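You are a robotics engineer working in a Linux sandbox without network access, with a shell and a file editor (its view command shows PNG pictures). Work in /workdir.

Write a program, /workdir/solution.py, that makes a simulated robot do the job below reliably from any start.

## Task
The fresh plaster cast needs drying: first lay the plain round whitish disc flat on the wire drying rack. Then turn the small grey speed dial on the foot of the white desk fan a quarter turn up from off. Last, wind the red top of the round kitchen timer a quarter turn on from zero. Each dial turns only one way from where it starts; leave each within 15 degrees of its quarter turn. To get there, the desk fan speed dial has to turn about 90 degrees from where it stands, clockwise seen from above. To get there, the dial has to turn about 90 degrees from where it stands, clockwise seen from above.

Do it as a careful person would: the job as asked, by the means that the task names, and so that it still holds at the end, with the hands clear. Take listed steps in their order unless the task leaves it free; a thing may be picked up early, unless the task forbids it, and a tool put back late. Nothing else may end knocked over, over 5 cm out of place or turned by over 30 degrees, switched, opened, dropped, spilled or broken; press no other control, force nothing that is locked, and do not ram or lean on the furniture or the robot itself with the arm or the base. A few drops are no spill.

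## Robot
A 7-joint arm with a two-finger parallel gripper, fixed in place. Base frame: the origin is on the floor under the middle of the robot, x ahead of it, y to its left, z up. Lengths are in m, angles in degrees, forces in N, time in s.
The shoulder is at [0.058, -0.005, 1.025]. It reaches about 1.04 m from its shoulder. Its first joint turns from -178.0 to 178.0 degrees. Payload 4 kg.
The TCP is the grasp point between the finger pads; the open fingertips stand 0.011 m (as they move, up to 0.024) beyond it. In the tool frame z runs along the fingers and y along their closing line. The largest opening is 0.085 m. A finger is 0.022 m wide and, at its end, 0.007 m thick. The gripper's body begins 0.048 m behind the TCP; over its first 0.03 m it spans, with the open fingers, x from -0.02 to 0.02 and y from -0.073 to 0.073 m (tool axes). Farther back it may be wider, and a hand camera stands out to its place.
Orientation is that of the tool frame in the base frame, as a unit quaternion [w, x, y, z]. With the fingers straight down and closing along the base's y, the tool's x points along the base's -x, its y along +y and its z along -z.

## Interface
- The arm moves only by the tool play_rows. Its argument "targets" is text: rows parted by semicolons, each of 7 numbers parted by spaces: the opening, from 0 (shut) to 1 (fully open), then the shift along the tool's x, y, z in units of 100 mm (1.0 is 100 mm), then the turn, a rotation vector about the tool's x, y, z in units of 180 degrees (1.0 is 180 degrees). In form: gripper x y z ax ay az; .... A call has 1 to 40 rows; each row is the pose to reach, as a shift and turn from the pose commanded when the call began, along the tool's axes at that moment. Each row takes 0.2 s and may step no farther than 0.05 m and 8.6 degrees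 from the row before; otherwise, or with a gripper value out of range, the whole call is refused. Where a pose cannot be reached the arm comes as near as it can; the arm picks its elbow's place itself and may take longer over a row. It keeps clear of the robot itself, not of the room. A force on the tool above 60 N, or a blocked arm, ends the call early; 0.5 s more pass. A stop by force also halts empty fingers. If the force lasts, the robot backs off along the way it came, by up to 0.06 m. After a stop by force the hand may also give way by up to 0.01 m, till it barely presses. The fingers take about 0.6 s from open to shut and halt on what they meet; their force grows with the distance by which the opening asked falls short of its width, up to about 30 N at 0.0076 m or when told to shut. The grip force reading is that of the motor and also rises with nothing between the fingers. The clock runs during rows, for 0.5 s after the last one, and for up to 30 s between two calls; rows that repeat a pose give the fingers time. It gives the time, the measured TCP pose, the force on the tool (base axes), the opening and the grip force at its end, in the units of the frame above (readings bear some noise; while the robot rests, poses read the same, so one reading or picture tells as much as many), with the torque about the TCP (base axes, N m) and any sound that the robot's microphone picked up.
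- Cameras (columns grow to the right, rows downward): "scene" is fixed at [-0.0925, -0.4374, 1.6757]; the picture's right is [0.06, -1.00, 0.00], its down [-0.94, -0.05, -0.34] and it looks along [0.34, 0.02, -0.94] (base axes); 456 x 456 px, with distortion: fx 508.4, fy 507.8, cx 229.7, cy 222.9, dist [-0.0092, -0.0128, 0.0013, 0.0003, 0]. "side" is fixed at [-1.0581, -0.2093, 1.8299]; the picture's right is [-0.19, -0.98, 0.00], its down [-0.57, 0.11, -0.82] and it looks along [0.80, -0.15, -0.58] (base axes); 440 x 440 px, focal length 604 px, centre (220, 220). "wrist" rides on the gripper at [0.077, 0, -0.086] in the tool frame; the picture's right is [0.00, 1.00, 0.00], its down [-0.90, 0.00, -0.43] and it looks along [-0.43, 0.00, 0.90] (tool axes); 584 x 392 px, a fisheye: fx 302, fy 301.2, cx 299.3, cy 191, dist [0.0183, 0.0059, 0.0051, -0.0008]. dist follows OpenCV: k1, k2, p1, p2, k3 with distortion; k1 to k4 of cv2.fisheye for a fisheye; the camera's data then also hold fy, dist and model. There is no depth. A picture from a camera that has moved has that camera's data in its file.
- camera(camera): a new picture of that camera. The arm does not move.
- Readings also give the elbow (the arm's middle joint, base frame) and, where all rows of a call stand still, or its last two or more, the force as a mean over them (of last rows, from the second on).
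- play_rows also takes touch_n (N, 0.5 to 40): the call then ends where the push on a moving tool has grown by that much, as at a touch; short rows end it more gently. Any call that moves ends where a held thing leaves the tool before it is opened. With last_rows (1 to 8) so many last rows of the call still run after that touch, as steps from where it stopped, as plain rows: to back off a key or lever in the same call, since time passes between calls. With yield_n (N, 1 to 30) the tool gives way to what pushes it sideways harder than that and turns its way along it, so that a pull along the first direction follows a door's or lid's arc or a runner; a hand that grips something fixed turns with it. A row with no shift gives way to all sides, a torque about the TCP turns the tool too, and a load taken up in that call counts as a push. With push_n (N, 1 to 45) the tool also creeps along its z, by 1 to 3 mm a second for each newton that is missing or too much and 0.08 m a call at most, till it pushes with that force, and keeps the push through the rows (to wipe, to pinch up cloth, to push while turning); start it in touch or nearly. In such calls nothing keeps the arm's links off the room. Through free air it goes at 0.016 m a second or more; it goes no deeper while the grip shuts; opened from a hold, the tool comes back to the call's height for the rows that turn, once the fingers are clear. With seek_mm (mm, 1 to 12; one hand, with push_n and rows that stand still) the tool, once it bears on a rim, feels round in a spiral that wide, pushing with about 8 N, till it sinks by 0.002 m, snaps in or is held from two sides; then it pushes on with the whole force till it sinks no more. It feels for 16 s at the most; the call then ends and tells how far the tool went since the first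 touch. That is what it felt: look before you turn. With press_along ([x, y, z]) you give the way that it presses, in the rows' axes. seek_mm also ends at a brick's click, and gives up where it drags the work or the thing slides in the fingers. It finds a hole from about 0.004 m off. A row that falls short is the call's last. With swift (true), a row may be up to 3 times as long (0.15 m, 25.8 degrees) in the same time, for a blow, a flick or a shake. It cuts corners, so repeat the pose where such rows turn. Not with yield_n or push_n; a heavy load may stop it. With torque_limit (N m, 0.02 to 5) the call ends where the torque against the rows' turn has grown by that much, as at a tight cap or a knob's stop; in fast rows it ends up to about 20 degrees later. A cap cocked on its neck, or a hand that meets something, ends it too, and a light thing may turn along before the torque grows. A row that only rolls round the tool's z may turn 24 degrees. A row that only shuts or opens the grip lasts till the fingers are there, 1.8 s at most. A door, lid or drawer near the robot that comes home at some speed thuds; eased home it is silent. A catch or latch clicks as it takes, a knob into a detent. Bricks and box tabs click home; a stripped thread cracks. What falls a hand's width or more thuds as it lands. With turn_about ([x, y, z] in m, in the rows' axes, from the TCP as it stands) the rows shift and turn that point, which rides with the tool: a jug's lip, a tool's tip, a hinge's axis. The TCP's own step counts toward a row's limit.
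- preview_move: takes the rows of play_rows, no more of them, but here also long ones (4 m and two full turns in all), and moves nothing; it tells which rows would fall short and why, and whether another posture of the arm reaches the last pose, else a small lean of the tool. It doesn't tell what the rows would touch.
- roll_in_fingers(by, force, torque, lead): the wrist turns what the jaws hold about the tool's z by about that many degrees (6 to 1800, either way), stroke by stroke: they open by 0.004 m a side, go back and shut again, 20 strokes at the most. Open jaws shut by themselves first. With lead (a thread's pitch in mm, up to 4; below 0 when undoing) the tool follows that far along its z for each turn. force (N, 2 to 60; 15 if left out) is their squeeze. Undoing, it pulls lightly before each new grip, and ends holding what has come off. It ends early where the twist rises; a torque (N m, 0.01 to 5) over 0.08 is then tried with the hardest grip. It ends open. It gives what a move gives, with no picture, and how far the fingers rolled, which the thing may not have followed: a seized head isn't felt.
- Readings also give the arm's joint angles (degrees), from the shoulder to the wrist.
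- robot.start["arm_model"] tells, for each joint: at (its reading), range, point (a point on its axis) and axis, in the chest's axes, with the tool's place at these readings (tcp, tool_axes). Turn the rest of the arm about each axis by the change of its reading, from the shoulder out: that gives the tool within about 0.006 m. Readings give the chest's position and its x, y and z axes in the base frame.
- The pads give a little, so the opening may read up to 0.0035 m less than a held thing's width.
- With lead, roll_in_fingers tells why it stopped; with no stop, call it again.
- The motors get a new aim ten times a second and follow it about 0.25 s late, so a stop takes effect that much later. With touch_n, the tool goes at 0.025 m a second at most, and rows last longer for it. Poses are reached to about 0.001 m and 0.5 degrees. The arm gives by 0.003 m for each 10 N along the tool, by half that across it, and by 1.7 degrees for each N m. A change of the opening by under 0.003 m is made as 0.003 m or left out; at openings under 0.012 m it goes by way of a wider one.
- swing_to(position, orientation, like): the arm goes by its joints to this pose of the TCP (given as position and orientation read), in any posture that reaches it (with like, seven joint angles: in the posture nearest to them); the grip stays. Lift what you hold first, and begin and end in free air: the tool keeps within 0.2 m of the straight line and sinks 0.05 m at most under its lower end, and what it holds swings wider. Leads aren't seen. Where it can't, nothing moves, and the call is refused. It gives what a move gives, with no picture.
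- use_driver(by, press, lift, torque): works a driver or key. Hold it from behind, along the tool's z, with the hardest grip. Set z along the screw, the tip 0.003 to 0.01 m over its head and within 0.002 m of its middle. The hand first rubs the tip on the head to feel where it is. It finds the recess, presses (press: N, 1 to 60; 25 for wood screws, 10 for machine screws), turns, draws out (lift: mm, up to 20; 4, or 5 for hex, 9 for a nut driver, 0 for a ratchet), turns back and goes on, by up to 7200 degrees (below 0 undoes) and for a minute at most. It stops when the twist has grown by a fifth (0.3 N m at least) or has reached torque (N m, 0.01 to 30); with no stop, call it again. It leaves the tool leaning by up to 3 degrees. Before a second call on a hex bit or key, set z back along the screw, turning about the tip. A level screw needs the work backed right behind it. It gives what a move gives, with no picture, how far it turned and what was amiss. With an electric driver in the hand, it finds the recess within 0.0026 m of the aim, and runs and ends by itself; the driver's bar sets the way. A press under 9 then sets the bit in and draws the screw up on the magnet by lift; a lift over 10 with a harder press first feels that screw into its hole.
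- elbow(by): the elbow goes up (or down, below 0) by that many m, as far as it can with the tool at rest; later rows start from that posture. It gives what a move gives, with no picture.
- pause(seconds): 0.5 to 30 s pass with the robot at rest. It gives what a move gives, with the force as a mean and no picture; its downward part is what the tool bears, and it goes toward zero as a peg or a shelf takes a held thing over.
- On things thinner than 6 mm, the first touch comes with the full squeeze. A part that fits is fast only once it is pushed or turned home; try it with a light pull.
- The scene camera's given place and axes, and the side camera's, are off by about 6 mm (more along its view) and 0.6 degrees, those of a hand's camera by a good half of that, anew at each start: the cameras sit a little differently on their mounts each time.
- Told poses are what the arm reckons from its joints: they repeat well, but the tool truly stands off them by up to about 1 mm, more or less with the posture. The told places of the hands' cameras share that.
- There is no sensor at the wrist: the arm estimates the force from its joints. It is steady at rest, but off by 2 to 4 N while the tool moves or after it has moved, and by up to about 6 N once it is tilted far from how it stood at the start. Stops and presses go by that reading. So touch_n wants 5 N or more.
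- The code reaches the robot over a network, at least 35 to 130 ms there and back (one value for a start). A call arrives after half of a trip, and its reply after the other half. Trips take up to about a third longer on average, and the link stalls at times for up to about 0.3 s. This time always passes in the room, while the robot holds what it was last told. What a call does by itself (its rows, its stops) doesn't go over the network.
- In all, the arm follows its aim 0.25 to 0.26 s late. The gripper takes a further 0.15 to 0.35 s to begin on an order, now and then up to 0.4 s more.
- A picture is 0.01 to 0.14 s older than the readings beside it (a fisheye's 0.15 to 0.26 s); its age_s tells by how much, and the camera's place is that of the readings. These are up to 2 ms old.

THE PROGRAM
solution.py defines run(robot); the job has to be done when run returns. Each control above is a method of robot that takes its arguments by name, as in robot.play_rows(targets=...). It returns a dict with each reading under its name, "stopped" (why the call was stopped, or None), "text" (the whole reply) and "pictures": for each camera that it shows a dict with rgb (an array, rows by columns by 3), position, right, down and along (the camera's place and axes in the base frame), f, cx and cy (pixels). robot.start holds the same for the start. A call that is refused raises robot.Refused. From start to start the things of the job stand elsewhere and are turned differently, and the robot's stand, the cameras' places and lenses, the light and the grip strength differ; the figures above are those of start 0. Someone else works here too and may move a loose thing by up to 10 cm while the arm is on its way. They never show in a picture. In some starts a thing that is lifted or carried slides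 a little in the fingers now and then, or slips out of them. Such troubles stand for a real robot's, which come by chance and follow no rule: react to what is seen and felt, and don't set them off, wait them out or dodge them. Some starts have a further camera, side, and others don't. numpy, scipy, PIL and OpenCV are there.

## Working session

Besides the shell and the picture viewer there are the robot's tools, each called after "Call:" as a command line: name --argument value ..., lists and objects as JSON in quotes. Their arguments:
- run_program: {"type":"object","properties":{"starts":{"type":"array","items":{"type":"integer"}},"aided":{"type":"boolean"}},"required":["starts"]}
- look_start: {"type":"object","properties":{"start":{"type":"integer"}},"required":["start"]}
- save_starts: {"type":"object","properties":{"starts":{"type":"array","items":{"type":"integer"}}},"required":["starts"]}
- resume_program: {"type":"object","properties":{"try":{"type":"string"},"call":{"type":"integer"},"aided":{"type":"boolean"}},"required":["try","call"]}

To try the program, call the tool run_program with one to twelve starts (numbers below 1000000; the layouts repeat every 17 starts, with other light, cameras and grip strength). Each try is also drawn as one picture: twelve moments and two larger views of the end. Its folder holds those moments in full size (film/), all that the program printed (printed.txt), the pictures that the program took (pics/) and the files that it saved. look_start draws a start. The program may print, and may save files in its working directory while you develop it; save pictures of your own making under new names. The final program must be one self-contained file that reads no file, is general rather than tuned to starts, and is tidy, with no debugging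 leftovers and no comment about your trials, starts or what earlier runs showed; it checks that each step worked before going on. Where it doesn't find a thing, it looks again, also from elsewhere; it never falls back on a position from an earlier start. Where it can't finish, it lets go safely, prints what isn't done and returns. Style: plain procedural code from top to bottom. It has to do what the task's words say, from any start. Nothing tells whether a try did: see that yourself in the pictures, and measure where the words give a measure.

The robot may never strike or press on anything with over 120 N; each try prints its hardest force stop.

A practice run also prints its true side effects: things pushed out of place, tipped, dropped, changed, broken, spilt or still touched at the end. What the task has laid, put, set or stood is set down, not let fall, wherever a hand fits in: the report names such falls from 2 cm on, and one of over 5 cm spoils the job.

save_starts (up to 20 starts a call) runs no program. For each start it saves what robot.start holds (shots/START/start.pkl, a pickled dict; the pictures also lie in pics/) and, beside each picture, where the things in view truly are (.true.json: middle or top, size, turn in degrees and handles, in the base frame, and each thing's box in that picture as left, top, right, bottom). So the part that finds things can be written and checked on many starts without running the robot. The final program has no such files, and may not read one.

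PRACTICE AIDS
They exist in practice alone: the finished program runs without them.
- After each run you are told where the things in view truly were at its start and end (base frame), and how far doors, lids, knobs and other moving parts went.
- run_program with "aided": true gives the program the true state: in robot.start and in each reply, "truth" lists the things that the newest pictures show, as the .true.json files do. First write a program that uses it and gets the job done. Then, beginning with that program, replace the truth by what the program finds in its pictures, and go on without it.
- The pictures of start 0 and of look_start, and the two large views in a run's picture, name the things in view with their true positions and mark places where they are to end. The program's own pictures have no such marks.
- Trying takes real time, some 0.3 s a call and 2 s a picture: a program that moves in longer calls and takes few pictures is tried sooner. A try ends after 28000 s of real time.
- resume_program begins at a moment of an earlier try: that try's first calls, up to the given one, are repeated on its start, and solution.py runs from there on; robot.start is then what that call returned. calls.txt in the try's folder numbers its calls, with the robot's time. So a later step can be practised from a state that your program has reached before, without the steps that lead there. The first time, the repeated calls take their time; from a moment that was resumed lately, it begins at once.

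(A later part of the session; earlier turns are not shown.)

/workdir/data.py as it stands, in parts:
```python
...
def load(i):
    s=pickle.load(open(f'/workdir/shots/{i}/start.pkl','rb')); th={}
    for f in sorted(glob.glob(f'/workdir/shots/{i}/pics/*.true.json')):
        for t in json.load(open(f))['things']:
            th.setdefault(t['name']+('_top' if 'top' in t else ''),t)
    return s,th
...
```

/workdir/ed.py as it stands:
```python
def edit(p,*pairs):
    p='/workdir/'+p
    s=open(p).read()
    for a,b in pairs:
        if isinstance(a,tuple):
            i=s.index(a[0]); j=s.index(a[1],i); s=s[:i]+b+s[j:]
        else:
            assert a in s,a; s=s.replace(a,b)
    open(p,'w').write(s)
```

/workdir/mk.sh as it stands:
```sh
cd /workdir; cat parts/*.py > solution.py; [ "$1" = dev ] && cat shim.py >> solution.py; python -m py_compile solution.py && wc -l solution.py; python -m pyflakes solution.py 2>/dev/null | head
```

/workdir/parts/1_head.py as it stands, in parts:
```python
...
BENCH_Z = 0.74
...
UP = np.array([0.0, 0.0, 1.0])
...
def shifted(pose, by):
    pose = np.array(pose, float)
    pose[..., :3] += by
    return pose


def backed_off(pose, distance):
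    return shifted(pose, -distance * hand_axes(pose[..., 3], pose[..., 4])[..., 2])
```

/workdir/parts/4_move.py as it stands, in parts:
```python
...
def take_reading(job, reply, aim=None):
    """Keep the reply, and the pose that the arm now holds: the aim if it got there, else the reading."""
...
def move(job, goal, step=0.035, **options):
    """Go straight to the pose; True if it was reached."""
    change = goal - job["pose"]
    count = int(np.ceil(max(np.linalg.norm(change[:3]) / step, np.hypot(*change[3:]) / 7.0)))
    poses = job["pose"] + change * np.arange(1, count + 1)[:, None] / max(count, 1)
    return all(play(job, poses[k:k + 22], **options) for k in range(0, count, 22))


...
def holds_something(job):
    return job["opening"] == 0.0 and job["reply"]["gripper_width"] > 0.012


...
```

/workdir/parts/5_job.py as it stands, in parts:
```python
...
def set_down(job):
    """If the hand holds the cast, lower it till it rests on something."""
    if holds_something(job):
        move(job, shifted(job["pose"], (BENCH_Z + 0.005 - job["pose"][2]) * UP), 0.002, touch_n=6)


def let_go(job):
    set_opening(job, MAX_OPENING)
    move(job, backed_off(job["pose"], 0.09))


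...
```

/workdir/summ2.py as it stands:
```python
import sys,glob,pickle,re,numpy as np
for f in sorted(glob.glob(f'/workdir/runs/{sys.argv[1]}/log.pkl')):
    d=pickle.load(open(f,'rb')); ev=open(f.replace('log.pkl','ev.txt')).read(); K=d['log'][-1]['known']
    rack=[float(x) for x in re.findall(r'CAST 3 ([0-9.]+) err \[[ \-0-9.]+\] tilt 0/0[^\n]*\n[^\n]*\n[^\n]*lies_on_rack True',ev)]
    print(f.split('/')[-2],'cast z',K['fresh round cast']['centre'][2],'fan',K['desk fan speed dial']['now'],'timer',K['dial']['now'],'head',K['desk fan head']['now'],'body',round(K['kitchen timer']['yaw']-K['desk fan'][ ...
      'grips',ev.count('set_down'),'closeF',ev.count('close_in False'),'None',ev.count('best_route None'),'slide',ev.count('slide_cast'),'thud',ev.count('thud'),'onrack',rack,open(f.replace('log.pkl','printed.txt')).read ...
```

View /workdir/view/a.png

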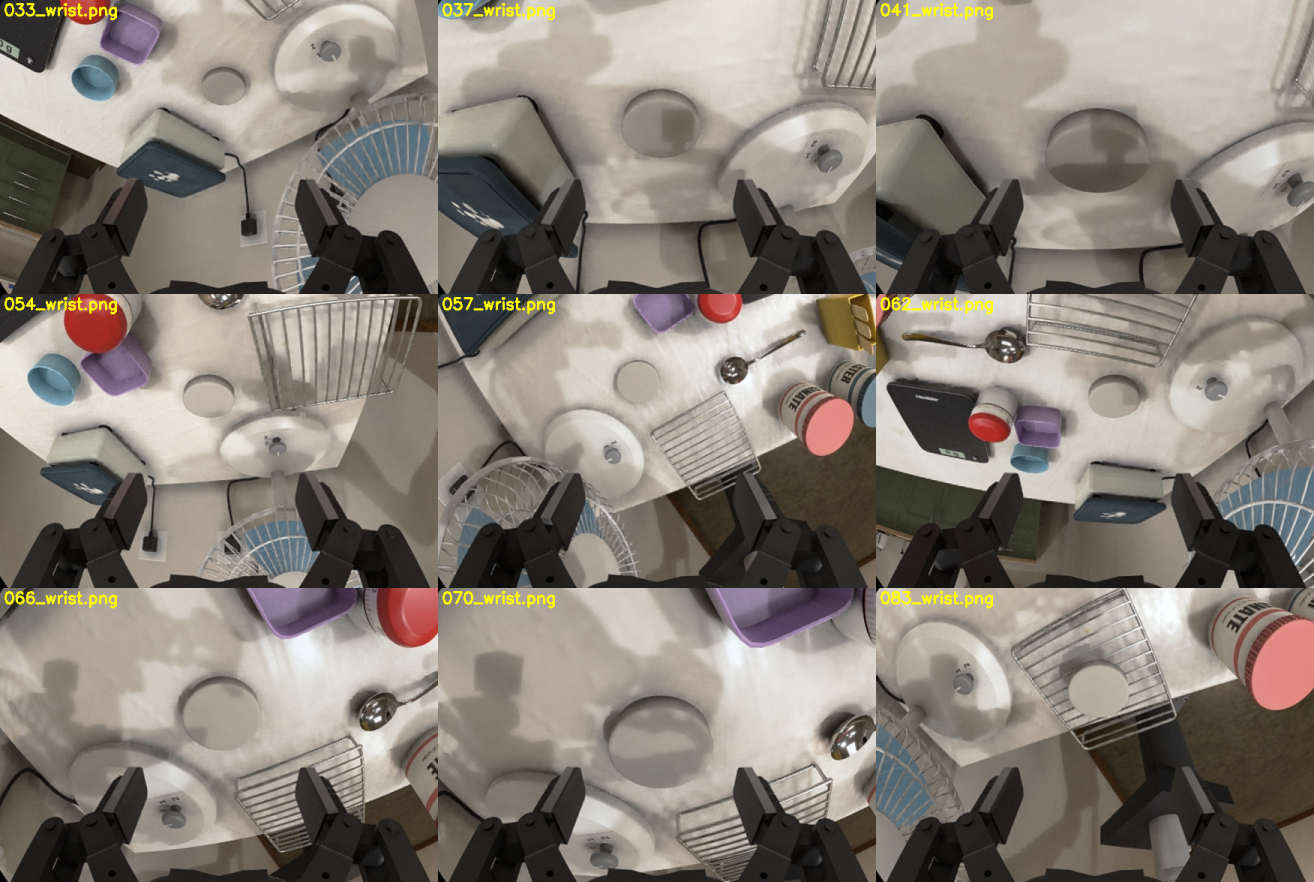

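Call:
run_program --starts '[2009,2005]' --aided true

```text
start 2009: the program ran to its end; ended at 241 s after 143 calls; force stops 0; side effects: none; picture: runs/027_start2009/film.png
truly, at the start (base frame, m): fresh round cast middle [0.65, -0.412, 0.748], turned -28.0 degrees; drying rack top [0.41, -0.346, 0.771], turned 45.0 degrees; desk fan speed dial middle [0.55, -0.277, 0.781], turned to 0.0 degrees (shut 0.0, open 120.0); dial middle [0.471, -0.561, 0.788], turned to 0.0 degrees (shut 0.0, open 355.0); desk fan head middle [0.611, -0.216, 1.006], turned to 0.0 degrees (shut 0.0, open 25.0); desk fan vanes middle [0.561, -0.266, 1.006], turned to -0.0 degrees (shut 0.0, open 360.0); desk fan middle [0.594, -0.233, 0.876], turned 45.0 degrees; desk fan plug middle [0.796, -0.194, 0.9], turned -45.0 degrees
truly, at the end (base frame, m): fresh round cast middle [0.388, -0.325, 0.779], turned -47.0 degrees; drying rack top [0.41, -0.346, 0.771], turned 45.0 degrees; desk fan speed dial middle [0.55, -0.277, 0.781], turned to 90.2 degrees (shut 0.0, open 120.0); dial middle [0.471, -0.56, 0.788], turned to 91.7 degrees (shut 0.0, open 355.0); desk fan vanes middle [0.561, -0.267, 1.006], turned to 23915.7 degrees (shut 0.0, open 360.0); drying rack middle [0.41, -0.346, 0.756], turned 45.0 degrees; alginate jar lid middle [0.251, -0.463, 0.842], turned 45.0 degrees; desk fan head middle [0.611, -0.216, 1.006], turned to 0.2 degrees (shut 0.0, open 25.0); alginate jar middle [0.251, -0.463, 0.792], turned 45.0 degrees; powder spoon middle [0.361, -0.523, 0.749], turned 49.0 degrees; desk fan middle [0.594, -0.233, 0.876], turned 45.0 degrees; kitchen timer middle [0.471, -0.56, 0.757], turned 44.0 degrees; plaster jar lid middle [0.17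, -0.544, 0.842], turned 45.0 degrees; square mould middle [0.541, -0.534, 0.755], turned 53.0 degrees; mixing stick middle [0.251, -0.614, 0.811], turned 45.0 degrees; plaster jar middle [0.17, -0.544, 0.792], turned 45.0 degrees
truly, parts that move: desk fan speed dial turns from 0 (shut) to 120 (open) degrees: 0 at the start, 0 to 90.2 on the way, 90.2 at the end; dial turns from 0 (shut) to 355 (open) degrees: 0 at the start, 0 to 93.3 on the way, 91.7 at the end; desk fan head turns from 0 (shut) to 25 (open) degrees: 0 at the start, 0 to 0.2 on the way, 0.2 at the end; desk fan vanes turns from 0 (shut) to 360 (open) degrees: -0 at the start, -0 to 23915.7 on the way, 23915.7 at the end; vibrator plate slides from 0 (shut) to 3 (open) mm: -0 at the start, -0 to -0 on the way, -0 at the end; kitchen scale tare button slides from 0 (shut) to 2 (open) mm: -0 at the start, -0 to -0 on the way, -0 at the end

start 2005: the program ran to its end; ended at 199 s after 120 calls; force stops 0; side effects: none; picture: runs/027_start2005/film.png
truly, at the start (base frame, m): fresh round cast middle [0.085, -0.575, 0.748], turned 0.0 degrees; drying rack top [0.095, -0.435, 0.771], turned 0.0 degrees; desk fan speed dial middle [0.243, -0.485, 0.781], turned to 0.0 degrees (shut 0.0, open 120.0); dial middle [0.15, -0.664, 0.788], turned to 0.0 degrees (shut 0.0, open 355.0); desk fan vanes middle [0.258, -0.485, 1.006], turned to -0.0 degrees (shut 0.0, open 360.0); desk fan head middle [0.33, -0.485, 1.006], turned to 0.0 degrees (shut 0.0, open 25.0); alginate jar lid middle [-0.1, -0.405, 0.842], turned 0.0 degrees; drying rack middle [0.095, -0.434, 0.756], turned 0.0 degrees; alginate jar middle [-0.1, -0.405, 0.792], turned 0.0 degrees; plaster jar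 lid middle [-0.215, -0.405, 0.842], turned 0.0 degrees; powder spoon middle [-0.065, -0.525, 0.749], turned 4.0 degrees; desk fan middle [0.305, -0.485, 0.876], turned 0.0 degrees; mixing stick middle [-0.206, -0.512, 0.811], turned 0.0 degrees; plaster jar middle [-0.215, -0.405, 0.792], turned 0.0 degrees; mixing stick middle [-0.206, -0.535, 0.811], turned 0.0 degrees
truly, at the end (base frame, m): fresh round cast middle [0.093, -0.405, 0.779], turned -3.0 degrees; drying rack top [0.095, -0.435, 0.771], turned 0.0 degrees; desk fan speed dial middle [0.243, -0.485, 0.781], turned to 89.5 degrees (shut 0.0, open 120.0); dial middle [0.151, -0.666, 0.788], turned to 90.9 degrees (shut 0.0, open 355.0); desk fan vanes middle [0.258, -0.485, 1.006], turned to 23715.2 degrees (shut 0.0, open 360.0); drying rack middle [0.095, -0.434, 0.756], turned 0.0 degrees; alginate jar lid middle [-0.1, -0.405, 0.842], turned 0.0 degrees; desk fan head middle [0.33, -0.485, 1.006], turned to 0.2 degrees (shut 0.0, open 25.0); alginate jar middle [-0.1, -0.405, 0.792], turned 0.0 degrees; powder spoon middle [-0.065, -0.525, 0.749], turned 4.0 degrees; desk fan middle [0.305, -0.485, 0.876], turned 0.0 degrees; plaster jar lid middle [-0.215, -0.405, 0.842], turned 0.0 degrees; square mould middle [0.055, -0.66, 0.755], turned 8.0 degrees; kitchen timer middle [0.151, -0.666, 0.757], turned -15.0 degrees; mixing stick middle [-0.206, -0.512, 0.811], turned 0.0 degrees; plaster jar middle [-0.215, -0.405, 0.792], turned 0.0 degrees
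truly, parts that move: desk fan speed dial turns from 0 (shut) to 120 (open) degrees: 0 at the start, 0 to 89.5 on the way, 89.5 at the end; dial turns from 0 (shut) to 355 (open) degrees: 0 at the start, 0 to 92.7 on the way, 90.9 at the end; desk fan vanes turns from 0 (shut) to 360 (open) degrees: -0 at the start, -0 to 23715.2 on the way, 23715.2 at the end; desk fan head turns from 0 (shut) to 25 (open) degrees: 0 at the start, 0 to 0.2 on the way, 0.2 at the end; kitchen scale tare button slides from 0 (shut) to 2 (open) mm: -0 at the start, -0 to -0 on the way, -0 at the end; vibrator plate slides from 0 (shut) to 3 (open) mm: -0 at the start, -0 to -0 on the way, -0 at the end
```

```bash
cd /workdir && cat > solution.py <<'EOF'
def run(robot):
    s = robot.start
    print({k: s[k] for k in ("time_s", "position", "gripper_width", "ft_force", "stopped") if k in s})
    print(s["text"][:600])
    for cam in ("wrist", "scene"):
        r = robot.camera(camera=cam)
        for t in r.get("truth") or []:
            if t["name"] in ("fresh round cast", "drying rack"):
                print(cam, t["name"], t.get("centre"), t.get("yaw"), t.get("tilt"))
EOF
```

```text
(no output)
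```

Call:
resume_program --try "026_start2009" --call 37 --aided true

```text
start 2009: the program ran to its end; ended at 71 s after 2 calls; force stops 0; side effects: fresh round cast was let fall 4 cm into its place; picture: runs/028_start2009/film.png
truly, at the start (base frame, m): fresh round cast middle [0.65, -0.412, 0.748], turned -28.0 degrees; drying rack top [0.41, -0.346, 0.771], turned 45.0 degrees; desk fan speed dial middle [0.55, -0.277, 0.781], turned to 0.0 degrees (shut 0.0, open 120.0); dial middle [0.471, -0.561, 0.788], turned to 0.0 degrees (shut 0.0, open 355.0); desk fan head middle [0.611, -0.216, 1.006], turned to 0.0 degrees (shut 0.0, open 25.0); desk fan vanes middle [0.561, -0.266, 1.006], turned to -0.0 degrees (shut 0.0, open 360.0); desk fan middle [0.594, -0.233, 0.876], turned 45.0 degrees; desk fan plug middle [0.796, -0.194, 0.9], turned -45.0 degrees
truly, at the end (base frame, m): fresh round cast middle [0.539, -0.402, 0.748], turned -36.0 degrees; drying rack top [0.41, -0.346, 0.771], turned 45.0 degrees; desk fan speed dial middle [0.55, -0.277, 0.781], turned to 0.0 degrees (shut 0.0, open 120.0); dial middle [0.471, -0.561, 0.788], turned to 0.0 degrees (shut 0.0, open 355.0); drying rack middle [0.41, -0.346, 0.756], turned 45.0 degrees; square mould middle [0.541, -0.534, 0.755], turned 53.0 degrees; powder spoon middle [0.361, -0.523, 0.749], turned 49.0 degrees; kitchen timer middle [0.471, -0.561, 0.757], turned 45.0 degrees; desk fan middle [0.594, -0.233, 0.876], turned 45.0 degrees; round mould middle [0.612, -0.619, 0.755], turned 45.0 degrees; desk fan vanes middle [0.561, -0.266, 1.006], turned to -0.0 degrees (shut 0.0, open 360.0); alginate jar middle [0.251, -0.463, 0.792], turned 45.0 degrees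; alginate jar lid middle [0.251, -0.463, 0.842], turned 45.0 degrees; desk fan head middle [0.611, -0.216, 1.006], turned to 0.0 degrees (shut 0.0, open 25.0); kitchen scale middle [0.453, -0.707, 0.749], turned 45.0 degrees; vibrator plate middle [0.803, -0.52, 0.827], slid to -0.0 (shut 0.0, open 0.003)
truly, parts that move: desk fan speed dial turns from 0 (shut) to 120 (open) degrees: 0 at the start, 0 to 0 on the way, 0 at the end; dial turns from 0 (shut) to 355 (open) degrees: 0 at the start, 0 to 0 on the way, 0 at the end; desk fan head turns from 0 (shut) to 25 (open) degrees: 0 at the start, 0 to 0 on the way, 0 at the end; desk fan vanes turns from 0 (shut) to 360 (open) degrees: -0 at the start, -0 to -0 on the way, -0 at the end; vibrator plate slides from 0 (shut) to 3 (open) mm: -0 at the start, -0 to -0 on the way, -0 at the end; kitchen scale tare button slides from 0 (shut) to 2 (open) mm: -0 at the start, -0 to -0 on the way, -0 at the end
{'time_s': 71.0, 'position': [0.5042, -0.408, 0.808], 'gripper_width': 0.0589, 'ft_force': [0.4, -0.2, -0.7], 'stopped': 'stopped in row 6: the held thing left the tool; the commanded pose is now the measured one'}
time_s: 71.0
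position: [0.5042, -0.408, 0.808]
orientation: [0.168, -0.274, 0.945, 0.049]
ft_force: [0.4, -0.2, -0.7]
torque: [0.07, -0.06, 0.15]
gripper_width: 0.0589
finger_force: 0.1
joint angles: [-49.0, 51.9, 7.4, 74.6, -31.7, 56.6, -75.6]
elbow: [0.2731, -0.2542, 1.2841]
joints allow a turn about the tool's z of: [110.0, -310.0]
chest position: [0.0002, 0.0001, 1.0249]
chest axes: [[1.0, 0.0, 0.0], [0.0, 1.0, 0.0], [0.0, 0.0, 1.0]]
stopped in row 6: the held thing left the tool; the commanded pose is now the measured one
wrist fresh round cast [0.539, -0.402, 0.748] -36.0 0
wrist drying rack None 45.0 None
wrist drying rack [0.41, -0.346, 0.756] 45.0 0
scene fresh round cast [0.539, -0.402, 0.748] -36.0 0
scene drying rack None 45.0 None
scene drying rack [0.41, -0.346, 0.756] 45.0 0
```

Call:
resume_program --try "026_start2009" --call 38 --aided true

```text
start 2009: the program ran to its end; ended at 75 s after 2 calls; force stops 0; side effects: fresh round cast was let fall 4 cm into its place; picture: runs/029_start2009/film.png
truly, at the start (base frame, m): fresh round cast middle [0.65, -0.412, 0.748], turned -28.0 degrees; drying rack top [0.41, -0.346, 0.771], turned 45.0 degrees; desk fan speed dial middle [0.55, -0.277, 0.781], turned to 0.0 degrees (shut 0.0, open 120.0); dial middle [0.471, -0.561, 0.788], turned to 0.0 degrees (shut 0.0, open 355.0); desk fan head middle [0.611, -0.216, 1.006], turned to 0.0 degrees (shut 0.0, open 25.0); desk fan vanes middle [0.561, -0.266, 1.006], turned to -0.0 degrees (shut 0.0, open 360.0); desk fan middle [0.594, -0.233, 0.876], turned 45.0 degrees; desk fan plug middle [0.796, -0.194, 0.9], turned -45.0 degrees
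truly, at the end (base frame, m): fresh round cast middle [0.54, -0.402, 0.748], turned -36.0 degrees; drying rack top [0.41, -0.346, 0.771], turned 45.0 degrees; desk fan speed dial middle [0.55, -0.277, 0.781], turned to 0.0 degrees (shut 0.0, open 120.0); dial middle [0.471, -0.561, 0.788], turned to 0.0 degrees (shut 0.0, open 355.0); drying rack middle [0.41, -0.346, 0.756], turned 45.0 degrees; square mould middle [0.541, -0.534, 0.755], turned 53.0 degrees; powder spoon middle [0.361, -0.523, 0.749], turned 49.0 degrees; kitchen timer middle [0.471, -0.561, 0.757], turned 45.0 degrees; desk fan middle [0.594, -0.233, 0.876], turned 45.0 degrees; round mould middle [0.612, -0.619, 0.755], turned 45.0 degrees; alginate jar middle [0.251, -0.463, 0.792], turned 45.0 degrees; alginate jar lid middle [0.251, -0.463, 0.842], turned 45.0 degrees; desk fan vanes middle [0.561, -0.266, 1.006], turned to -0.0 degrees (shut 0.0, open 360.0); kitchen scale middle [0.453, -0.707, 0.749], turned 45.0 degrees; desk fan head middle [0.611, -0.216, 1.006], turned to 0.0 degrees (shut 0.0, open 25.0); vibrating table middle [0.803, -0.52, 0.776], turned 45.0 degrees
truly, parts that move: desk fan speed dial turns from 0 (shut) to 120 (open) degrees: 0 at the start, 0 to 0 on the way, 0 at the end; dial turns from 0 (shut) to 355 (open) degrees: 0 at the start, 0 to 0 on the way, 0 at the end; desk fan head turns from 0 (shut) to 25 (open) degrees: 0 at the start, 0 to 0 on the way, 0 at the end; desk fan vanes turns from 0 (shut) to 360 (open) degrees: -0 at the start, -0 to -0 on the way, -0 at the end; vibrator plate slides from 0 (shut) to 3 (open) mm: -0 at the start, -0 to -0 on the way, -0 at the end
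{'time_s': 75.0, 'position': [0.5042, -0.4086, 0.7817], 'gripper_width': 0.0, 'ft_force': [-0.7, -0.3, -0.2], 'stopped': "stopped in row 17: the force on the tool changed by as much as was asked; the commanded pose now lies on the row's line, as far along as the tool got"}
time_s: 75.0
position: [0.5042, -0.4086, 0.7817]
orientation: [0.167, -0.275, 0.946, 0.05]
ft_force: [-0.7, -0.3, -0.2]
torque: [0.19, -0.08, 0.18]
gripper_width: 0.0
finger_force: 25.0
joint angles: [-49.2, 54.3, 7.1, 74.9, -32.4, 54.3, -74.2]
elbow: [0.2791, -0.2632, 1.2701]
joints allow a turn about the tool's z of: [120.0, -310.0]
chest position: [0.0002, 0.0001, 1.0249]
chest axes: [[1.0, 0.0, 0.0], [0.0, 1.0, 0.0], [0.0, 0.0, 1.0]]
stopped in row 17: the force on the tool changed by as much as was asked; the commanded pose now lies on the row's line, as far along as the tool got
wrist fresh round cast [0.54, -0.402, 0.748] -36.0 0
wrist drying rack None 45.0 None
wrist drying rack [0.41, -0.346, 0.756] 45.0 0
scene fresh round cast [0.54, -0.402, 0.748] -36.0 0
scene drying rack None 45.0 None
scene drying rack [0.41, -0.346, 0.756] 45.0 0
```

Call:
resume_program --try "026_start2009" --call 39 --aided true

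```text
start 2009: the program ran to its end; ended at 77 s after 2 calls; force stops 0; side effects: fresh round cast was let fall 4 cm into its place; picture: runs/030_start2009/film.png
truly, at the start (base frame, m): fresh round cast middle [0.65, -0.412, 0.748], turned -28.0 degrees; drying rack top [0.41, -0.346, 0.771], turned 45.0 degrees; desk fan speed dial middle [0.55, -0.277, 0.781], turned to 0.0 degrees (shut 0.0, open 120.0); dial middle [0.471, -0.561, 0.788], turned to 0.0 degrees (shut 0.0, open 355.0); desk fan head middle [0.611, -0.216, 1.006], turned to 0.0 degrees (shut 0.0, open 25.0); desk fan vanes middle [0.561, -0.266, 1.006], turned to -0.0 degrees (shut 0.0, open 360.0); desk fan middle [0.594, -0.233, 0.876], turned 45.0 degrees; desk fan plug middle [0.796, -0.194, 0.9], turned -45.0 degrees
truly, at the end (base frame, m): fresh round cast middle [0.543, -0.406, 0.748], turned -33.0 degrees; drying rack top [0.387, -0.328, 0.771], turned 49.0 degrees; desk fan speed dial middle [0.55, -0.277, 0.781], turned to 0.0 degrees (shut 0.0, open 120.0); dial middle [0.471, -0.561, 0.788], turned to 0.0 degrees (shut 0.0, open 355.0); square mould middle [0.541, -0.534, 0.755], turned 53.0 degrees; drying rack middle [0.387, -0.327, 0.756], turned 49.0 degrees; powder spoon middle [0.361, -0.523, 0.749], turned 49.0 degrees; kitchen timer middle [0.471, -0.561, 0.757], turned 45.0 degrees; desk fan middle [0.594, -0.233, 0.876], turned 45.0 degrees; round mould middle [0.612, -0.619, 0.755], turned 45.0 degrees; alginate jar middle [0.251, -0.463, 0.792], turned 45.0 degrees; alginate jar lid middle [0.251, -0.463, 0.842], turned 45.0 degrees; desk fan vanes middle [0.561, -0.266, 1.006], turned to -0.0 degrees (shut 0.0, open 360.0);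 kitchen scale middle [0.453, -0.707, 0.749], turned 45.0 degrees; desk fan head middle [0.611, -0.216, 1.006], turned to 0.0 degrees (shut 0.0, open 25.0); vibrating table middle [0.803, -0.52, 0.776], turned 45.0 degrees
truly, parts that move: desk fan speed dial turns from 0 (shut) to 120 (open) degrees: 0 at the start, 0 to 0 on the way, 0 at the end; dial turns from 0 (shut) to 355 (open) degrees: 0 at the start, 0 to 0 on the way, 0 at the end; desk fan head turns from 0 (shut) to 25 (open) degrees: 0 at the start, 0 to 0 on the way, 0 at the end; desk fan vanes turns from 0 (shut) to 360 (open) degrees: -0 at the start, -0 to -0 on the way, -0 at the end; vibrator plate slides from 0 (shut) to 3 (open) mm: -0 at the start, -0 to -0 on the way, -0 at the end
{'time_s': 76.4, 'position': [0.5039, -0.408, 0.7816], 'gripper_width': 0.0851, 'ft_force': [-0.1, -1.1, -1.7], 'stopped': None}
time_s: 76.4
position: [0.5039, -0.408, 0.7816]
orientation: [0.169, -0.276, 0.945, 0.046]
ft_force: [-0.1, -1.1, -1.7]
torque: [0.31, -0.26, 0.06]
gripper_width: 0.0851
finger_force: 0.1
joint angles: [-49.3, 54.0, 6.9, 75.7, -32.7, 53.4, -73.6]
elbow: [0.2781, -0.2622, 1.2721]
joints allow a turn about the tool's z of: [120.0, -310.0]
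chest position: [0.0002, 0.0001, 1.0249]
chest axes: [[1.0, 0.0, 0.0], [0.0, 1.0, 0.0], [0.0, 0.0, 1.0]]
wrist fresh round cast [0.543, -0.406, 0.748] -33.0 0
wrist drying rack None 49.0 None
wrist drying rack [0.387, -0.327, 0.756] 49.0 0
scene fresh round cast [0.543, -0.406, 0.748] -33.0 0
scene drying rack None 49.0 None
scene drying rack [0.387, -0.327, 0.756] 49.0 0
```

```bash
cd /workdir && cat > t_grip.py <<'EOF'
import glob,pickle,numpy as np
held=[]
for f in sorted(glob.glob('/workdir/runs/0[12]*/log.pkl')):
    d=pickle.load(open(f,'rb'))
    if not isinstance(d,dict) or not d.get('calls'): continue
    C=d['calls']
    for i,(n,k,r) in enumerate(C):
        if n!='play_rows': continue
        g=float(k['targets'].split()[0])
        if r['stopped'] and 'left the tool' in r['stopped']:
            nx=C[i+1]
            print(f.split('/')[-2],r['time_s'],'w',r['gripper_width'],'F',r['finger_force'],'z',r['position'][2],'touch' in str(k.keys()),'| next',nx[1].get('touch_n'),nx[2]['gripper_width'],nx[2]['position'][2])
        elif g==0 and r['gripper_width']>0.012: held.append((r['finger_force'],r['gripper_width'],f.split('/')[-2],r['time_s']))
held.sort(); print(len(held),held[:12])
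EOF
python t_grip.py
```

```text
022_start204 209.7 w 0.0589 F 0.1 z 0.8056 False | next 6 0.0 0.8047
022_start204 210.1 w 0.0 F 23.3 z 0.8047 True | next None 0.0847 0.8047
022_start204 313.9 w 0.0455 F 2.3 z 0.8072 False | next 6 0.0 0.7821
022_start207 56.5 w 0.0356 F 3.3 z 0.8066 False | next 6 0.0 0.7825
022_start209 63.4 w 0.0 F 27.3 z 0.8075 False | next None 0.0853 0.8076
022_start218 68.7 w 0.0592 F 0.0 z 0.807 False | next 6 0.0 0.8069
022_start218 69.2 w 0.0 F 16.9 z 0.8069 True | next None 0.0848 0.807
1052 [(19.4, 0.0616, '024_start309', 206.6), (19.5, 0.0275, '024_start309', 130.1), (19.5, 0.0616, '024_start309', 205.8), (19.6, 0.0275, '024_start309', 121.9), (19.6, 0.0699, '024_start309', 69.2), (19.7, 0.0275, '024_start309', 123.8), (19.7, 0.0275, '024_start309', 134.9), (19.7, 0.0616, '024_start309', 212.9), (19.7, 0.0699, '024_start309', 63.9), (19.8, 0.0699, '024_start309', 67.5), (19.9, 0.0616, '024_start309', 203.6), (19.9, 0.0616, '024_start309', 205.1)]
```

```bash
cd /workdir && python - <<'EOF'
from ed import edit
edit('parts/4_move.py',
('''    return job["opening"] == 0.0 and job["reply"]["gripper_width"] > 0.012
''','''    """Fingers that have just lost a thing still stand apart for a moment, but they don't squeeze."""
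    return job["opening"] == 0.0 and job["reply"]["gripper_width"] > 0.012 and job["reply"]["finger_force"] > 9.0
'''))
edit('parts/5_job.py',
('''    """If the hand holds the cast, lower it till it rests on something."""
    if holds_something(job):
        move(job, shifted(job["pose"], (BENCH_Z + 0.005 - job["pose"][2]) * UP), 0.002, touch_n=6)
''','''    """Lower what the hand holds till it rests on something. An empty hand draws back, to have room to open."""
    if holds_something(job):
        move(job, shifted(job["pose"], (BENCH_Z + 0.005 - job["pose"][2]) * UP), 0.002, touch_n=6)
    if not holds_something(job):
        move(job, backed_off(job["pose"], 0.02))
'''))
EOF
awk 'length>120' parts/*.py; sh mk.sh dev; python summ2.py '0[12][0-9]*' 2>/dev/null | awk '{for(i=1;i<=NF;i++) if($i=="body") print $(i+1),$1}' | sort -n | sed -n '1,14p;$p' | awk '{split($2,a,"start"); printf "%s %s L%d; ",$1,$2,a[2]%17}'; echo; tail -22 runs/027_start2005/ev.txt | cut -c1-190
```

```text
1247 solution.py

 19 157.8 find_round TIMER 1 0.648 err [-0.7 -1.2]  (0.0s)
 19 157.8 mark_bearing -103.000 0.000 -14.000 (0.0s)
 19 157.8 timer_reading 0.000 (0.0s)
 19 157.8 best_route [ 0.149 -0.665  0.798 64.071  0.   ] (4.9s)
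 20 167.2 find_round TIMER 1 0.616 err [ 0.2 -0.4]  (0.0s)
 20 167.2 find_round TIMER 1 0.616 err [ 0.2 -0.4]  (0.1s)
 21 170.9 find_round TIMER 1 0.625 err [ 0.5 -0.4]  (0.0s)
 21 170.9 find_round TIMER 1 0.625 err [ 0.5 -0.4]  (0.1s)
 21 173.5 close_in True (7.2s)
 21 175.6 set_opening 0.061 (1.0s)
 21 179.0 force [-0.  1. 12.]
 21 179.9 force [-1.  2. 14.]
 21 180.8 force [-0.  2. 16.]
 21 180.8 press_down [-0.3, 2.0, 16.4] [  0.15   -0.663   0.786 158.071   0.   ] [0.1495, -0.6647, 0.7983] (3.5s)
 21 185.6 force [-0.  6. 16.]
 21 188.2 set_opening 0.085 (0.9s)
 21 190.3 best_route [ 0.145 -0.693  0.852 79.071 -4.   ] (1.1s)
 22 193.8 find_round TIMER 1 0.648 err [-0.9 -0.6]  (0.0s)
 22 193.8 mark_bearing -105.000 91.500 -15.000 (0.0s)
 22 193.8 timer_reading 89.970 (0.0s)
 22 193.8 best_route [ 0.092 -0.408  0.984 79.071  2.   ] (0.2s)
 23 199.2 find_round CAST 1 0.521 err [-0.8 -0.2  0. ] tilt 0/0 (0.0s)
```

```bash
cd /workdir && python - <<'EOF'
import pickle,glob
rows=[]
for f in sorted(glob.glob('runs/02[1-7]*/log.pkl')):
    d=pickle.load(open(f,'rb'))
    ys=[(e['known']['kitchen timer']['yaw'],e['known']['kitchen timer']['centre']) for e in d['log'] if 'kitchen timer' in e['known']]
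    if '2005' in f: print(f,ys[0],ys[-1])
    rows.append((round(ys[-1][0]-ys[0][0]),f.split('/')[1]))
rows.sort(); print(len(rows),rows[:6],rows[-4:])
EOF
cat summ2.py | head -20
```

```text
runs/027_start2005/log.pkl (-14.0, [0.15, -0.664, 0.757]) (-15.0, [0.151, -0.666, 0.757])
45 [(-4, '021_start13'), (-4, '022_start210'), (-4, '025_start1009'), (-3, '022_start219'), (-3, '023_start219'), (-2, '021_start131')] [(1, '022_start206'), (1, '024_start311'), (1, '024_start315'), (2, '025_start380')]
import sys,glob,pickle,re,numpy as np
for f in sorted(glob.glob(f'/workdir/runs/{sys.argv[1]}/log.pkl')):
    d=pickle.load(open(f,'rb')); ev=open(f.replace('log.pkl','ev.txt')).read(); K=d['log'][-1]['known']
    rack=[float(x) for x in re.findall(r'CAST 3 ([0-9.]+) err \[[ \-0-9.]+\] tilt 0/0[^\n]*\n[^\n]*\n[^\n]*lies_on_rack True',ev)]
    print(f.split('/')[-2],'cast z',K['fresh round cast']['centre'][2],'fan',K['desk fan speed dial']['now'],'timer',K['dial']['now'],'head',K['desk fan head']['now'],'body',round(K['kitchen timer']['yaw']-K['desk fan']['yaw']),
      'grips',ev.count('set_down'),'closeF',ev.count('close_in False'),'None',ev.count('best_route None'),'slide',ev.count('slide_cast'),'thud',ev.count('thud'),'onrack',rack,open(f.replace('log.pkl','printed.txt')).read()[:60])
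```

```bash
cd /workdir && sh mk.sh && cat >> solution.py <<'EOF'


def run(robot):
    job = {"robot": robot, "pose": np.zeros(5), "opening": 0.0}
    take_reading(job, robot.start)
    print(holds_something(job))
    set_down(job)
    let_go(job)
    print(job["pose"], job["reply"]["gripper_width"])
EOF
```

```text
1191 solution.py
```

Call:
resume_program --try "026_start2009" --call 37 --aided true

```text
start 2009: the program ran to its end; ended at 75 s after 3 calls; force stops 0; side effects: fresh round cast was let fall 4 cm into its place; picture: runs/031_start2009/film.png
truly, at the start (base frame, m): fresh round cast middle [0.65, -0.412, 0.748], turned -28.0 degrees; drying rack top [0.41, -0.346, 0.771], turned 45.0 degrees; desk fan speed dial middle [0.55, -0.277, 0.781], turned to 0.0 degrees (shut 0.0, open 120.0); dial middle [0.471, -0.561, 0.788], turned to 0.0 degrees (shut 0.0, open 355.0); desk fan head middle [0.611, -0.216, 1.006], turned to 0.0 degrees (shut 0.0, open 25.0); desk fan vanes middle [0.561, -0.266, 1.006], turned to -0.0 degrees (shut 0.0, open 360.0); desk fan middle [0.594, -0.233, 0.876], turned 45.0 degrees; desk fan plug middle [0.796, -0.194, 0.9], turned -45.0 degrees
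truly, at the end (base frame, m): fresh round cast middle [0.539, -0.402, 0.748], turned -36.0 degrees; drying rack top [0.41, -0.346, 0.771], turned 45.0 degrees; desk fan speed dial middle [0.55, -0.277, 0.781], turned to 0.0 degrees (shut 0.0, open 120.0); dial middle [0.471, -0.561, 0.788], turned to 0.0 degrees (shut 0.0, open 355.0); drying rack middle [0.41, -0.346, 0.756], turned 45.0 degrees; powder spoon middle [0.361, -0.523, 0.749], turned 49.0 degrees; kitchen timer middle [0.471, -0.561, 0.757], turned 45.0 degrees; square mould middle [0.541, -0.534, 0.755], turned 53.0 degrees; desk fan vanes middle [0.561, -0.266, 1.006], turned to -0.0 degrees (shut 0.0, open 360.0); alginate jar lid middle [0.251, -0.463, 0.842], turned 45.0 degrees; alginate jar middle [0.251, -0.463, 0.792], turned 45.0 degrees; desk fan head middle [0.611, -0.216, 1.006], turned to 0.0 degrees (shut 0.0, open 25.0); desk fan middle [0.594, -0.233, 0.876], turned 45.0 degrees; round mould middle [0.612, -0.619, 0.755], turned 45.0 degrees; mixing stick middle [0.268, -0.63, 0.811], turned 45.0 degrees; mixing stick middle [0.284, -0.647, 0.811], turned 45.0 degrees
truly, parts that move: desk fan speed dial turns from 0 (shut) to 120 (open) degrees: 0 at the start, 0 to 0 on the way, 0 at the end; dial turns from 0 (shut) to 355 (open) degrees: 0 at the start, 0 to 0 on the way, 0 at the end; desk fan head turns from 0 (shut) to 25 (open) degrees: 0 at the start, 0 to 0 on the way, 0 at the end; desk fan vanes turns from 0 (shut) to 360 (open) degrees: -0 at the start, -0 to -0 on the way, -0 at the end; vibrator plate slides from 0 (shut) to 3 (open) mm: -0 at the start, -0 to -0 on the way, -0 at the end
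False
[ 0.47215553 -0.42829237  0.91125392 32.34429642 20.17028253] 0.0851
```

```bash
cd /workdir && sh mk.sh dev
```

```text
1247 solution.py
```

Call:
run_program --starts '[204,207,209,218,2009]' --aided true

```text
start 204: the program ran to its end; ended at 212 s after 122 calls; force stops 0; side effects: none; picture: runs/032_start204/film.png
truly, at the start (base frame, m): fresh round cast middle [0.185, -0.663, 0.748], turned -173.0 degrees; drying rack top [0.095, -0.435, 0.771], turned 0.0 degrees; desk fan speed dial middle [0.243, -0.485, 0.781], turned to 0.0 degrees (shut 0.0, open 120.0); dial middle [-0.014, -0.63, 0.788], turned to 0.0 degrees (shut 0.0, open 355.0); desk fan head middle [0.33, -0.485, 1.006], turned to 0.0 degrees (shut 0.0, open 25.0); desk fan vanes middle [0.258, -0.485, 1.006], turned to -0.0 degrees (shut 0.0, open 360.0); desk fan middle [0.305, -0.485, 0.876], turned 0.0 degrees; desk fan plug middle [0.476, -0.6, 0.9], turned -90.0 degrees; desk fan cord middle [0.448, -0.572, 0.777]; drying rack middle [0.095, -0.434, 0.756], turned 0.0 degrees
truly, at the end (base frame, m): fresh round cast middle [0.094, -0.406, 0.779], turned -173.0 degrees; drying rack top [0.095, -0.435, 0.771], turned 0.0 degrees; desk fan speed dial middle [0.243, -0.485, 0.781], turned to 90.2 degrees (shut 0.0, open 120.0); dial middle [-0.014, -0.632, 0.788], turned to 92.2 degrees (shut 0.0, open 355.0); desk fan vanes middle [0.258, -0.485, 1.006], turned to 27305.4 degrees (shut 0.0, open 360.0); drying rack middle [0.095, -0.434, 0.756], turned 0.0 degrees; alginate jar lid middle [-0.1, -0.405, 0.842], turned 0.0 degrees; desk fan head middle [0.33, -0.485, 1.006], turned to 0.2 degrees (shut 0.0, open 25.0); alginate jar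 middle [-0.1, -0.405, 0.792], turned 0.0 degrees; powder spoon middle [-0.065, -0.525, 0.749], turned 4.0 degrees; desk fan middle [0.305, -0.485, 0.876], turned 0.0 degrees; kitchen timer middle [-0.014, -0.632, 0.757], turned 0.0 degrees; plaster jar lid middle [-0.215, -0.405, 0.842], turned 0.0 degrees; square mould middle [0.055, -0.66, 0.755], turned 8.0 degrees; mixing stick middle [-0.206, -0.512, 0.811], turned 0.0 degrees; mixing stick middle [-0.206, -0.535, 0.811], turned 0.0 degrees
truly, parts that move: desk fan speed dial turns from 0 (shut) to 120 (open) degrees: 0 at the start, 0 to 90.3 on the way, 90.2 at the end; dial turns from 0 (shut) to 355 (open) degrees: 0 at the start, 0 to 94 on the way, 92.2 at the end; desk fan head turns from 0 (shut) to 25 (open) degrees: 0 at the start, 0 to 0.2 on the way, 0.2 at the end; desk fan vanes turns from 0 (shut) to 360 (open) degrees: -0 at the start, -0 to 27305.4 on the way, 27305.4 at the end; vibrator plate slides from 0 (shut) to 3 (open) mm: -0 at the start, -0 to -0 on the way, -0 at the end; vibrator speed dial turns from -80 (shut) to 80 (open) degrees: -80 at the start, -80 to -80 on the way, -80 at the end; kitchen scale tare button slides from 0 (shut) to 2 (open) mm: -0 at the start, -0 to -0 on the way, -0 at the end

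start 207: the program ran to its end; ended at 236 s after 144 calls; force stops 0; side effects: none; picture: runs/032_start207/film.png
truly, at the start (base frame, m): fresh round cast middle [0.65, -0.412, 0.748], turned -28.0 degrees; drying rack top [0.41, -0.346, 0.771], turned 45.0 degrees; desk fan speed dial middle [0.55, -0.277, 0.781], turned to 0.0 degrees (shut 0.0, open 120.0); dial middle [0.471, -0.561, 0.788], turned to 0.0 degrees (shut 0.0, open 355.0); alginate jar lid middle [0.251, -0.463, 0.842], turned 45.0 degrees; plaster jar lid middle [0.17, -0.544, 0.842], turned 45.0 degrees; alginate jar middle [0.251, -0.463, 0.792], turned 45.0 degrees; plaster jar middle [0.17, -0.544, 0.792], turned 45.0 degrees; water jug middle [0.088, -0.661, 0.812], turned -115.0 degrees; mixing stick middle [0.251, -0.614, 0.811], turned 45.0 degrees; mixing stick middle [0.268, -0.63, 0.811], turned 45.0 degrees
truly, at the end (base frame, m): fresh round cast middle [0.387, -0.327, 0.779], turned -43.0 degrees; drying rack top [0.41, -0.346, 0.771], turned 45.0 degrees; desk fan speed dial middle [0.55, -0.277, 0.781], turned to 89.9 degrees (shut 0.0, open 120.0); dial middle [0.471, -0.561, 0.788], turned to 90.5 degrees (shut 0.0, open 355.0); desk fan vanes middle [0.561, -0.266, 1.006], turned to 21995.0 degrees (shut 0.0, open 360.0); drying rack middle [0.41, -0.346, 0.756], turned 45.0 degrees; alginate jar lid middle [0.251, -0.463, 0.842], turned 45.0 degrees; desk fan head middle [0.611, -0.216, 1.006], turned to 0.2 degrees (shut 0.0, open 25.0); alginate jar middle [0.251, -0.463, 0.792], turned 45.0 degrees; powder spoon middle [0.361, -0.523, 0.749], turned 49.0 degrees; desk fan middle [0.594, -0.233, 0.876], turned 45.0 degrees; kitchen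 timer middle [0.471, -0.561, 0.757], turned 44.0 degrees; plaster jar lid middle [0.17, -0.544, 0.842], turned 45.0 degrees; square mould middle [0.541, -0.534, 0.755], turned 53.0 degrees; mixing stick middle [0.251, -0.614, 0.811], turned 45.0 degrees; plaster jar middle [0.17, -0.544, 0.792], turned 45.0 degrees
truly, parts that move: desk fan speed dial turns from 0 (shut) to 120 (open) degrees: 0 at the start, 0 to 90 on the way, 89.9 at the end; dial turns from 0 (shut) to 355 (open) degrees: 0 at the start, 0 to 92.4 on the way, 90.5 at the end; desk fan vanes turns from 0 (shut) to 360 (open) degrees: -0 at the start, -0 to 21995 on the way, 21995 at the end; desk fan head turns from 0 (shut) to 25 (open) degrees: 0 at the start, 0 to 0.2 on the way, 0.2 at the end; vibrator plate slides from 0 (shut) to 3 (open) mm: -0 at the start, -0 to -0 on the way, -0 at the end; kitchen scale tare button slides from 0 (shut) to 2 (open) mm: -0 at the start, -0 to -0 on the way, -0 at the end

start 209: the program ran to its end; ended at 287 s after 168 calls; force stops 0; side effects: none; picture: runs/032_start209/film.png
truly, at the start (base frame, m): fresh round cast middle [0.19, -0.694, 0.748], turned 117.0 degrees; drying rack top [0.095, -0.435, 0.771], turned 0.0 degrees; desk fan speed dial middle [0.243, -0.485, 0.781], turned to 0.0 degrees (shut 0.0, open 120.0); dial middle [-0.014, -0.63, 0.788], turned to 0.0 degrees (shut 0.0, open 355.0); desk fan vanes middle [0.258, -0.485, 1.006], turned to -0.0 degrees (shut 0.0, open 360.0); desk fan head middle [0.33, -0.485, 1.006], turned to 0.0 degrees (shut 0.0, open 25.0); alginate jar lid middle [-0.1, -0.405, 0.842], turned 0.0 degrees; drying rack middle [0.095, -0.434, 0.756], turned 0.0 degrees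; alginate jar middle [-0.1, -0.405, 0.792], turned 0.0 degrees; plaster jar lid middle [-0.215, -0.405, 0.842], turned 0.0 degrees; powder spoon middle [-0.065, -0.525, 0.749], turned 4.0 degrees; desk fan middle [0.305, -0.485, 0.876], turned 0.0 degrees; mixing stick middle [-0.206, -0.512, 0.811], turned 0.0 degrees; plaster jar middle [-0.215, -0.405, 0.792], turned 0.0 degrees
truly, at the end (base frame, m): fresh round cast middle [0.095, -0.404, 0.779], turned 145.0 degrees; drying rack top [0.095, -0.435, 0.771], turned 0.0 degrees; desk fan speed dial middle [0.243, -0.485, 0.781], turned to 89.8 degrees (shut 0.0, open 120.0); dial middle [-0.014, -0.629, 0.788], turned to 91.4 degrees (shut 0.0, open 355.0); desk fan vanes middle [0.258, -0.485, 1.006], turned to 23157.2 degrees (shut 0.0, open 360.0); drying rack middle [0.095, -0.434, 0.756], turned 0.0 degrees; alginate jar lid middle [-0.1, -0.405, 0.842], turned 0.0 degrees; desk fan head middle [0.33, -0.485, 1.006], turned to 0.2 degrees (shut 0.0, open 25.0); alginate jar middle [-0.1, -0.405, 0.792], turned 0.0 degrees; powder spoon middle [-0.065, -0.525, 0.749], turned 4.0 degrees; desk fan middle [0.305, -0.485, 0.876], turned 0.0 degrees; kitchen timer middle [-0.014, -0.629, 0.757], turned -1.0 degrees; plaster jar lid middle [-0.215, -0.405, 0.842], turned 0.0 degrees; square mould middle [0.055, -0.66, 0.755], turned 8.0 degrees; mixing stick middle [-0.206, -0.512, 0.811], turned 0.0 degrees; plaster jar middle [-0.215, -0.405, 0.792], turned 0.0 degrees
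truly, parts that move: desk fan speed dial turns from 0 (shut) to 120 (open) degrees: 0 at the start, 0 to 89.8 on the way, 89.8 at the end; dial turns from 0 (shut) to 355 (open) degrees: 0 at the start, 0 to 92.9 on the way, 91.4 at the end; desk fan vanes turns from 0 (shut) to 360 (open) degrees: -0 at the start, -0 to 23157.2 on the way, 23157.2 at the end; desk fan head turns from 0 (shut) to 25 (open) degrees: 0 at the start, 0 to 0.2 on the way, 0.2 at the end; vibrator plate slides from 0 (shut) to 3 (open) mm: -0 at the start, -0 to -0 on the way, -0 at the end; kitchen scale tare button slides from 0 (shut) to 2 (open) mm: -0 at the start, -0 to -0 on the way, -0 at the end; vibrator switch turns from -12 (shut) to 12 (open) degrees: -12 at the start, -12 to -12 on the way, -12 at the end

start 218: the program ran to its end; ended at 266 s after 154 calls; force stops 0; side effects: none; picture: runs/032_start218/film.png
truly, at the start (base frame, m): fresh round cast middle [0.573, -0.099, 0.748], turned 45.0 degrees; drying rack top [0.481, 0.007, 0.771], turned 45.0 degrees; desk fan speed dial middle [0.621, 0.076, 0.781], turned to 0.0 degrees (shut 0.0, open 120.0); dial middle [0.732, -0.36, 0.788], turned to 0.0 degrees (shut 0.0, open 355.0); plaster jar lid middle [0.24, -0.191, 0.842], turned 45.0 degrees; mixing stick middle [0.322, -0.26, 0.811], turned 45.0 degrees; mixing stick middle [0.338, -0.277, 0.811], turned 45.0 degrees; mixing stick middle [0.355, -0.293, 0.811], turned 45.0 degrees; alginate jar lid middle [0.322, -0.11, 0.842], turned 45.0 degrees; water jug middle [0.159, -0.308, 0.812], turned -115.0 degrees; plaster jar middle [0.24, -0.191, 0.792], turned 45.0 degrees; stick pot middle [0.329, -0.286, 0.782], turned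 45.0 degrees; mixing cup middle [0.265, -0.407, 0.79], turned 45.0 degrees; alginate jar middle [0.322, -0.11, 0.792], turned 45.0 degrees; mixing cup middle [0.322, -0.499, 0.79], turned 45.0 degrees; bottle cap middle [0.005, -0.462, 0.855], turned 45.0 degrees
truly, at the end (base frame, m): fresh round cast middle [0.459, 0.029, 0.779], turned 45.0 degrees; drying rack top [0.481, 0.007, 0.771], turned 45.0 degrees; desk fan speed dial middle [0.621, 0.076, 0.781], turned to 90.7 degrees (shut 0.0, open 120.0); dial middle [0.735, -0.359, 0.788], turned to 89.3 degrees (shut 0.0, open 355.0); alginate jar lid middle [0.322, -0.11, 0.842], turned 45.0 degrees; drying rack middle [0.48, 0.008, 0.756], turned 45.0 degrees; desk fan vanes middle [0.632, 0.087, 1.006], turned to 22956.5 degrees (shut 0.0, open 360.0); alginate jar middle [0.322, -0.11, 0.792], turned 45.0 degrees; powder spoon middle [0.431, -0.17, 0.749], turned 49.0 degrees; plaster jar lid middle [0.24, -0.191, 0.842], turned 45.0 degrees; desk fan head middle [0.682, 0.137, 1.006], turned to 0.2 degrees (shut 0.0, open 25.0); plaster jar middle [0.24, -0.191, 0.792], turned 45.0 degrees; mixing stick middle [0.322, -0.26, 0.811], turned 45.0 degrees; mixing stick middle [0.338, -0.277, 0.811], turned 45.0 degrees; mixing stick middle [0.355, -0.293, 0.811], turned 45.0 degrees; desk fan middle [0.665, 0.12, 0.876], turned 45.0 degrees
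truly, parts that move: desk fan speed dial turns from 0 (shut) to 120 (open) degrees: 0 at the start, 0 to 90.7 on the way, 90.7 at the end; dial turns from 0 (shut) to 355 (open) degrees: 0 at the start, 0 to 90.7 on the way, 89.3 at the end; desk fan vanes turns from 0 (shut) to 360 (open) degrees: -0 at the start, -0 to 22956.5 on the way, 22956.5 at the end; desk fan head turns from 0 (shut) to 25 (open) degrees: 0 at the start, 0 to 0.2 on the way, 0.2 at the end; kitchen scale tare button slides from 0 (shut) to 2 (open) mm: -0 at the start, -0 to -0 on the way, -0 at the end; vibrator plate slides from 0 (shut) to 3 (open) mm: -0 at the start, -0 to -0 on the way, -0 at the end; vibrator switch turns from -12 (shut) to 12 (open) degrees: -12 at the start, -12 to -12 on the way, -12 at the end; vibrator speed dial turns from -80 (shut) to 80 (open) degrees: -80 at the start, -80 to -80 on the way, -80 at the end

start 2009: the program ran to its end; ended at 239 s after 139 calls; force stops 0; side effects: none; picture: runs/032_start2009/film.png
truly, at the start (base frame, m): fresh round cast middle [0.65, -0.412, 0.748], turned -28.0 degrees; drying rack top [0.41, -0.346, 0.771], turned 45.0 degrees; desk fan speed dial middle [0.55, -0.277, 0.781], turned to 0.0 degrees (shut 0.0, open 120.0); dial middle [0.471, -0.561, 0.788], turned to 0.0 degrees (shut 0.0, open 355.0); desk fan head middle [0.611, -0.216, 1.006], turned to 0.0 degrees (shut 0.0, open 25.0); desk fan vanes middle [0.561, -0.266, 1.006], turned to -0.0 degrees (shut 0.0, open 360.0); desk fan middle [0.594, -0.233, 0.876], turned 45.0 degrees; desk fan plug middle [0.796, -0.194, 0.9], turned -45.0 degrees
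truly, at the end (base frame, m): fresh round cast middle [0.388, -0.326, 0.779], turned 32.0 degrees; drying rack top [0.41, -0.346, 0.771], turned 45.0 degrees; desk fan speed dial middle [0.55, -0.277, 0.781], turned to 90.9 degrees (shut 0.0, open 120.0); dial middle [0.471, -0.561, 0.788], turned to 90.6 degrees (shut 0.0, open 355.0); desk fan vanes middle [0.561, -0.267, 1.006], turned to 24119.5 degrees (shut 0.0, open 360.0); drying rack middle [0.41, -0.346, 0.756], turned 45.0 degrees; alginate jar lid middle [0.251, -0.463, 0.842], turned 45.0 degrees; desk fan head middle [0.611, -0.216, 1.006], turned to 0.2 degrees (shut 0.0, open 25.0); alginate jar middle [0.251, -0.463, 0.792], turned 45.0 degrees; powder spoon middle [0.361, -0.523, 0.749], turned 49.0 degrees; desk fan middle [0.594, -0.233, 0.876], turned 45.0 degrees; kitchen timer middle [0.471, -0.561, 0.757], turned 44.0 degrees; plaster jar lid middle [0.17, -0.544, 0.842], turned 45.0 degrees; square mould middle [0.541, -0.534, 0.755], turned 53.0 degrees; mixing stick middle [0.251, -0.614, 0.811], turned 45.0 degrees; plaster jar middle [0.17, -0.544, 0.792], turned 45.0 degrees
truly, parts that move: desk fan speed dial turns from 0 (shut) to 120 (open) degrees: 0 at the start, 0 to 90.9 on the way, 90.9 at the end; dial turns from 0 (shut) to 355 (open) degrees: 0 at the start, 0 to 92.3 on the way, 90.6 at the end; desk fan head turns from 0 (shut) to 25 (open) degrees: 0 at the start, 0 to 0.2 on the way, 0.2 at the end; desk fan vanes turns from 0 (shut) to 360 (open) degrees: -0 at the start, -0 to 24119.5 on the way, 24119.5 at the end; vibrator plate slides from 0 (shut) to 3 (open) mm: -0 at the start, -0 to -0 on the way, -0 at the end; kitchen scale tare button slides from 0 (shut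) to 2 (open) mm: -0 at the start, -0 to -0 on the way, -0 at the end
```

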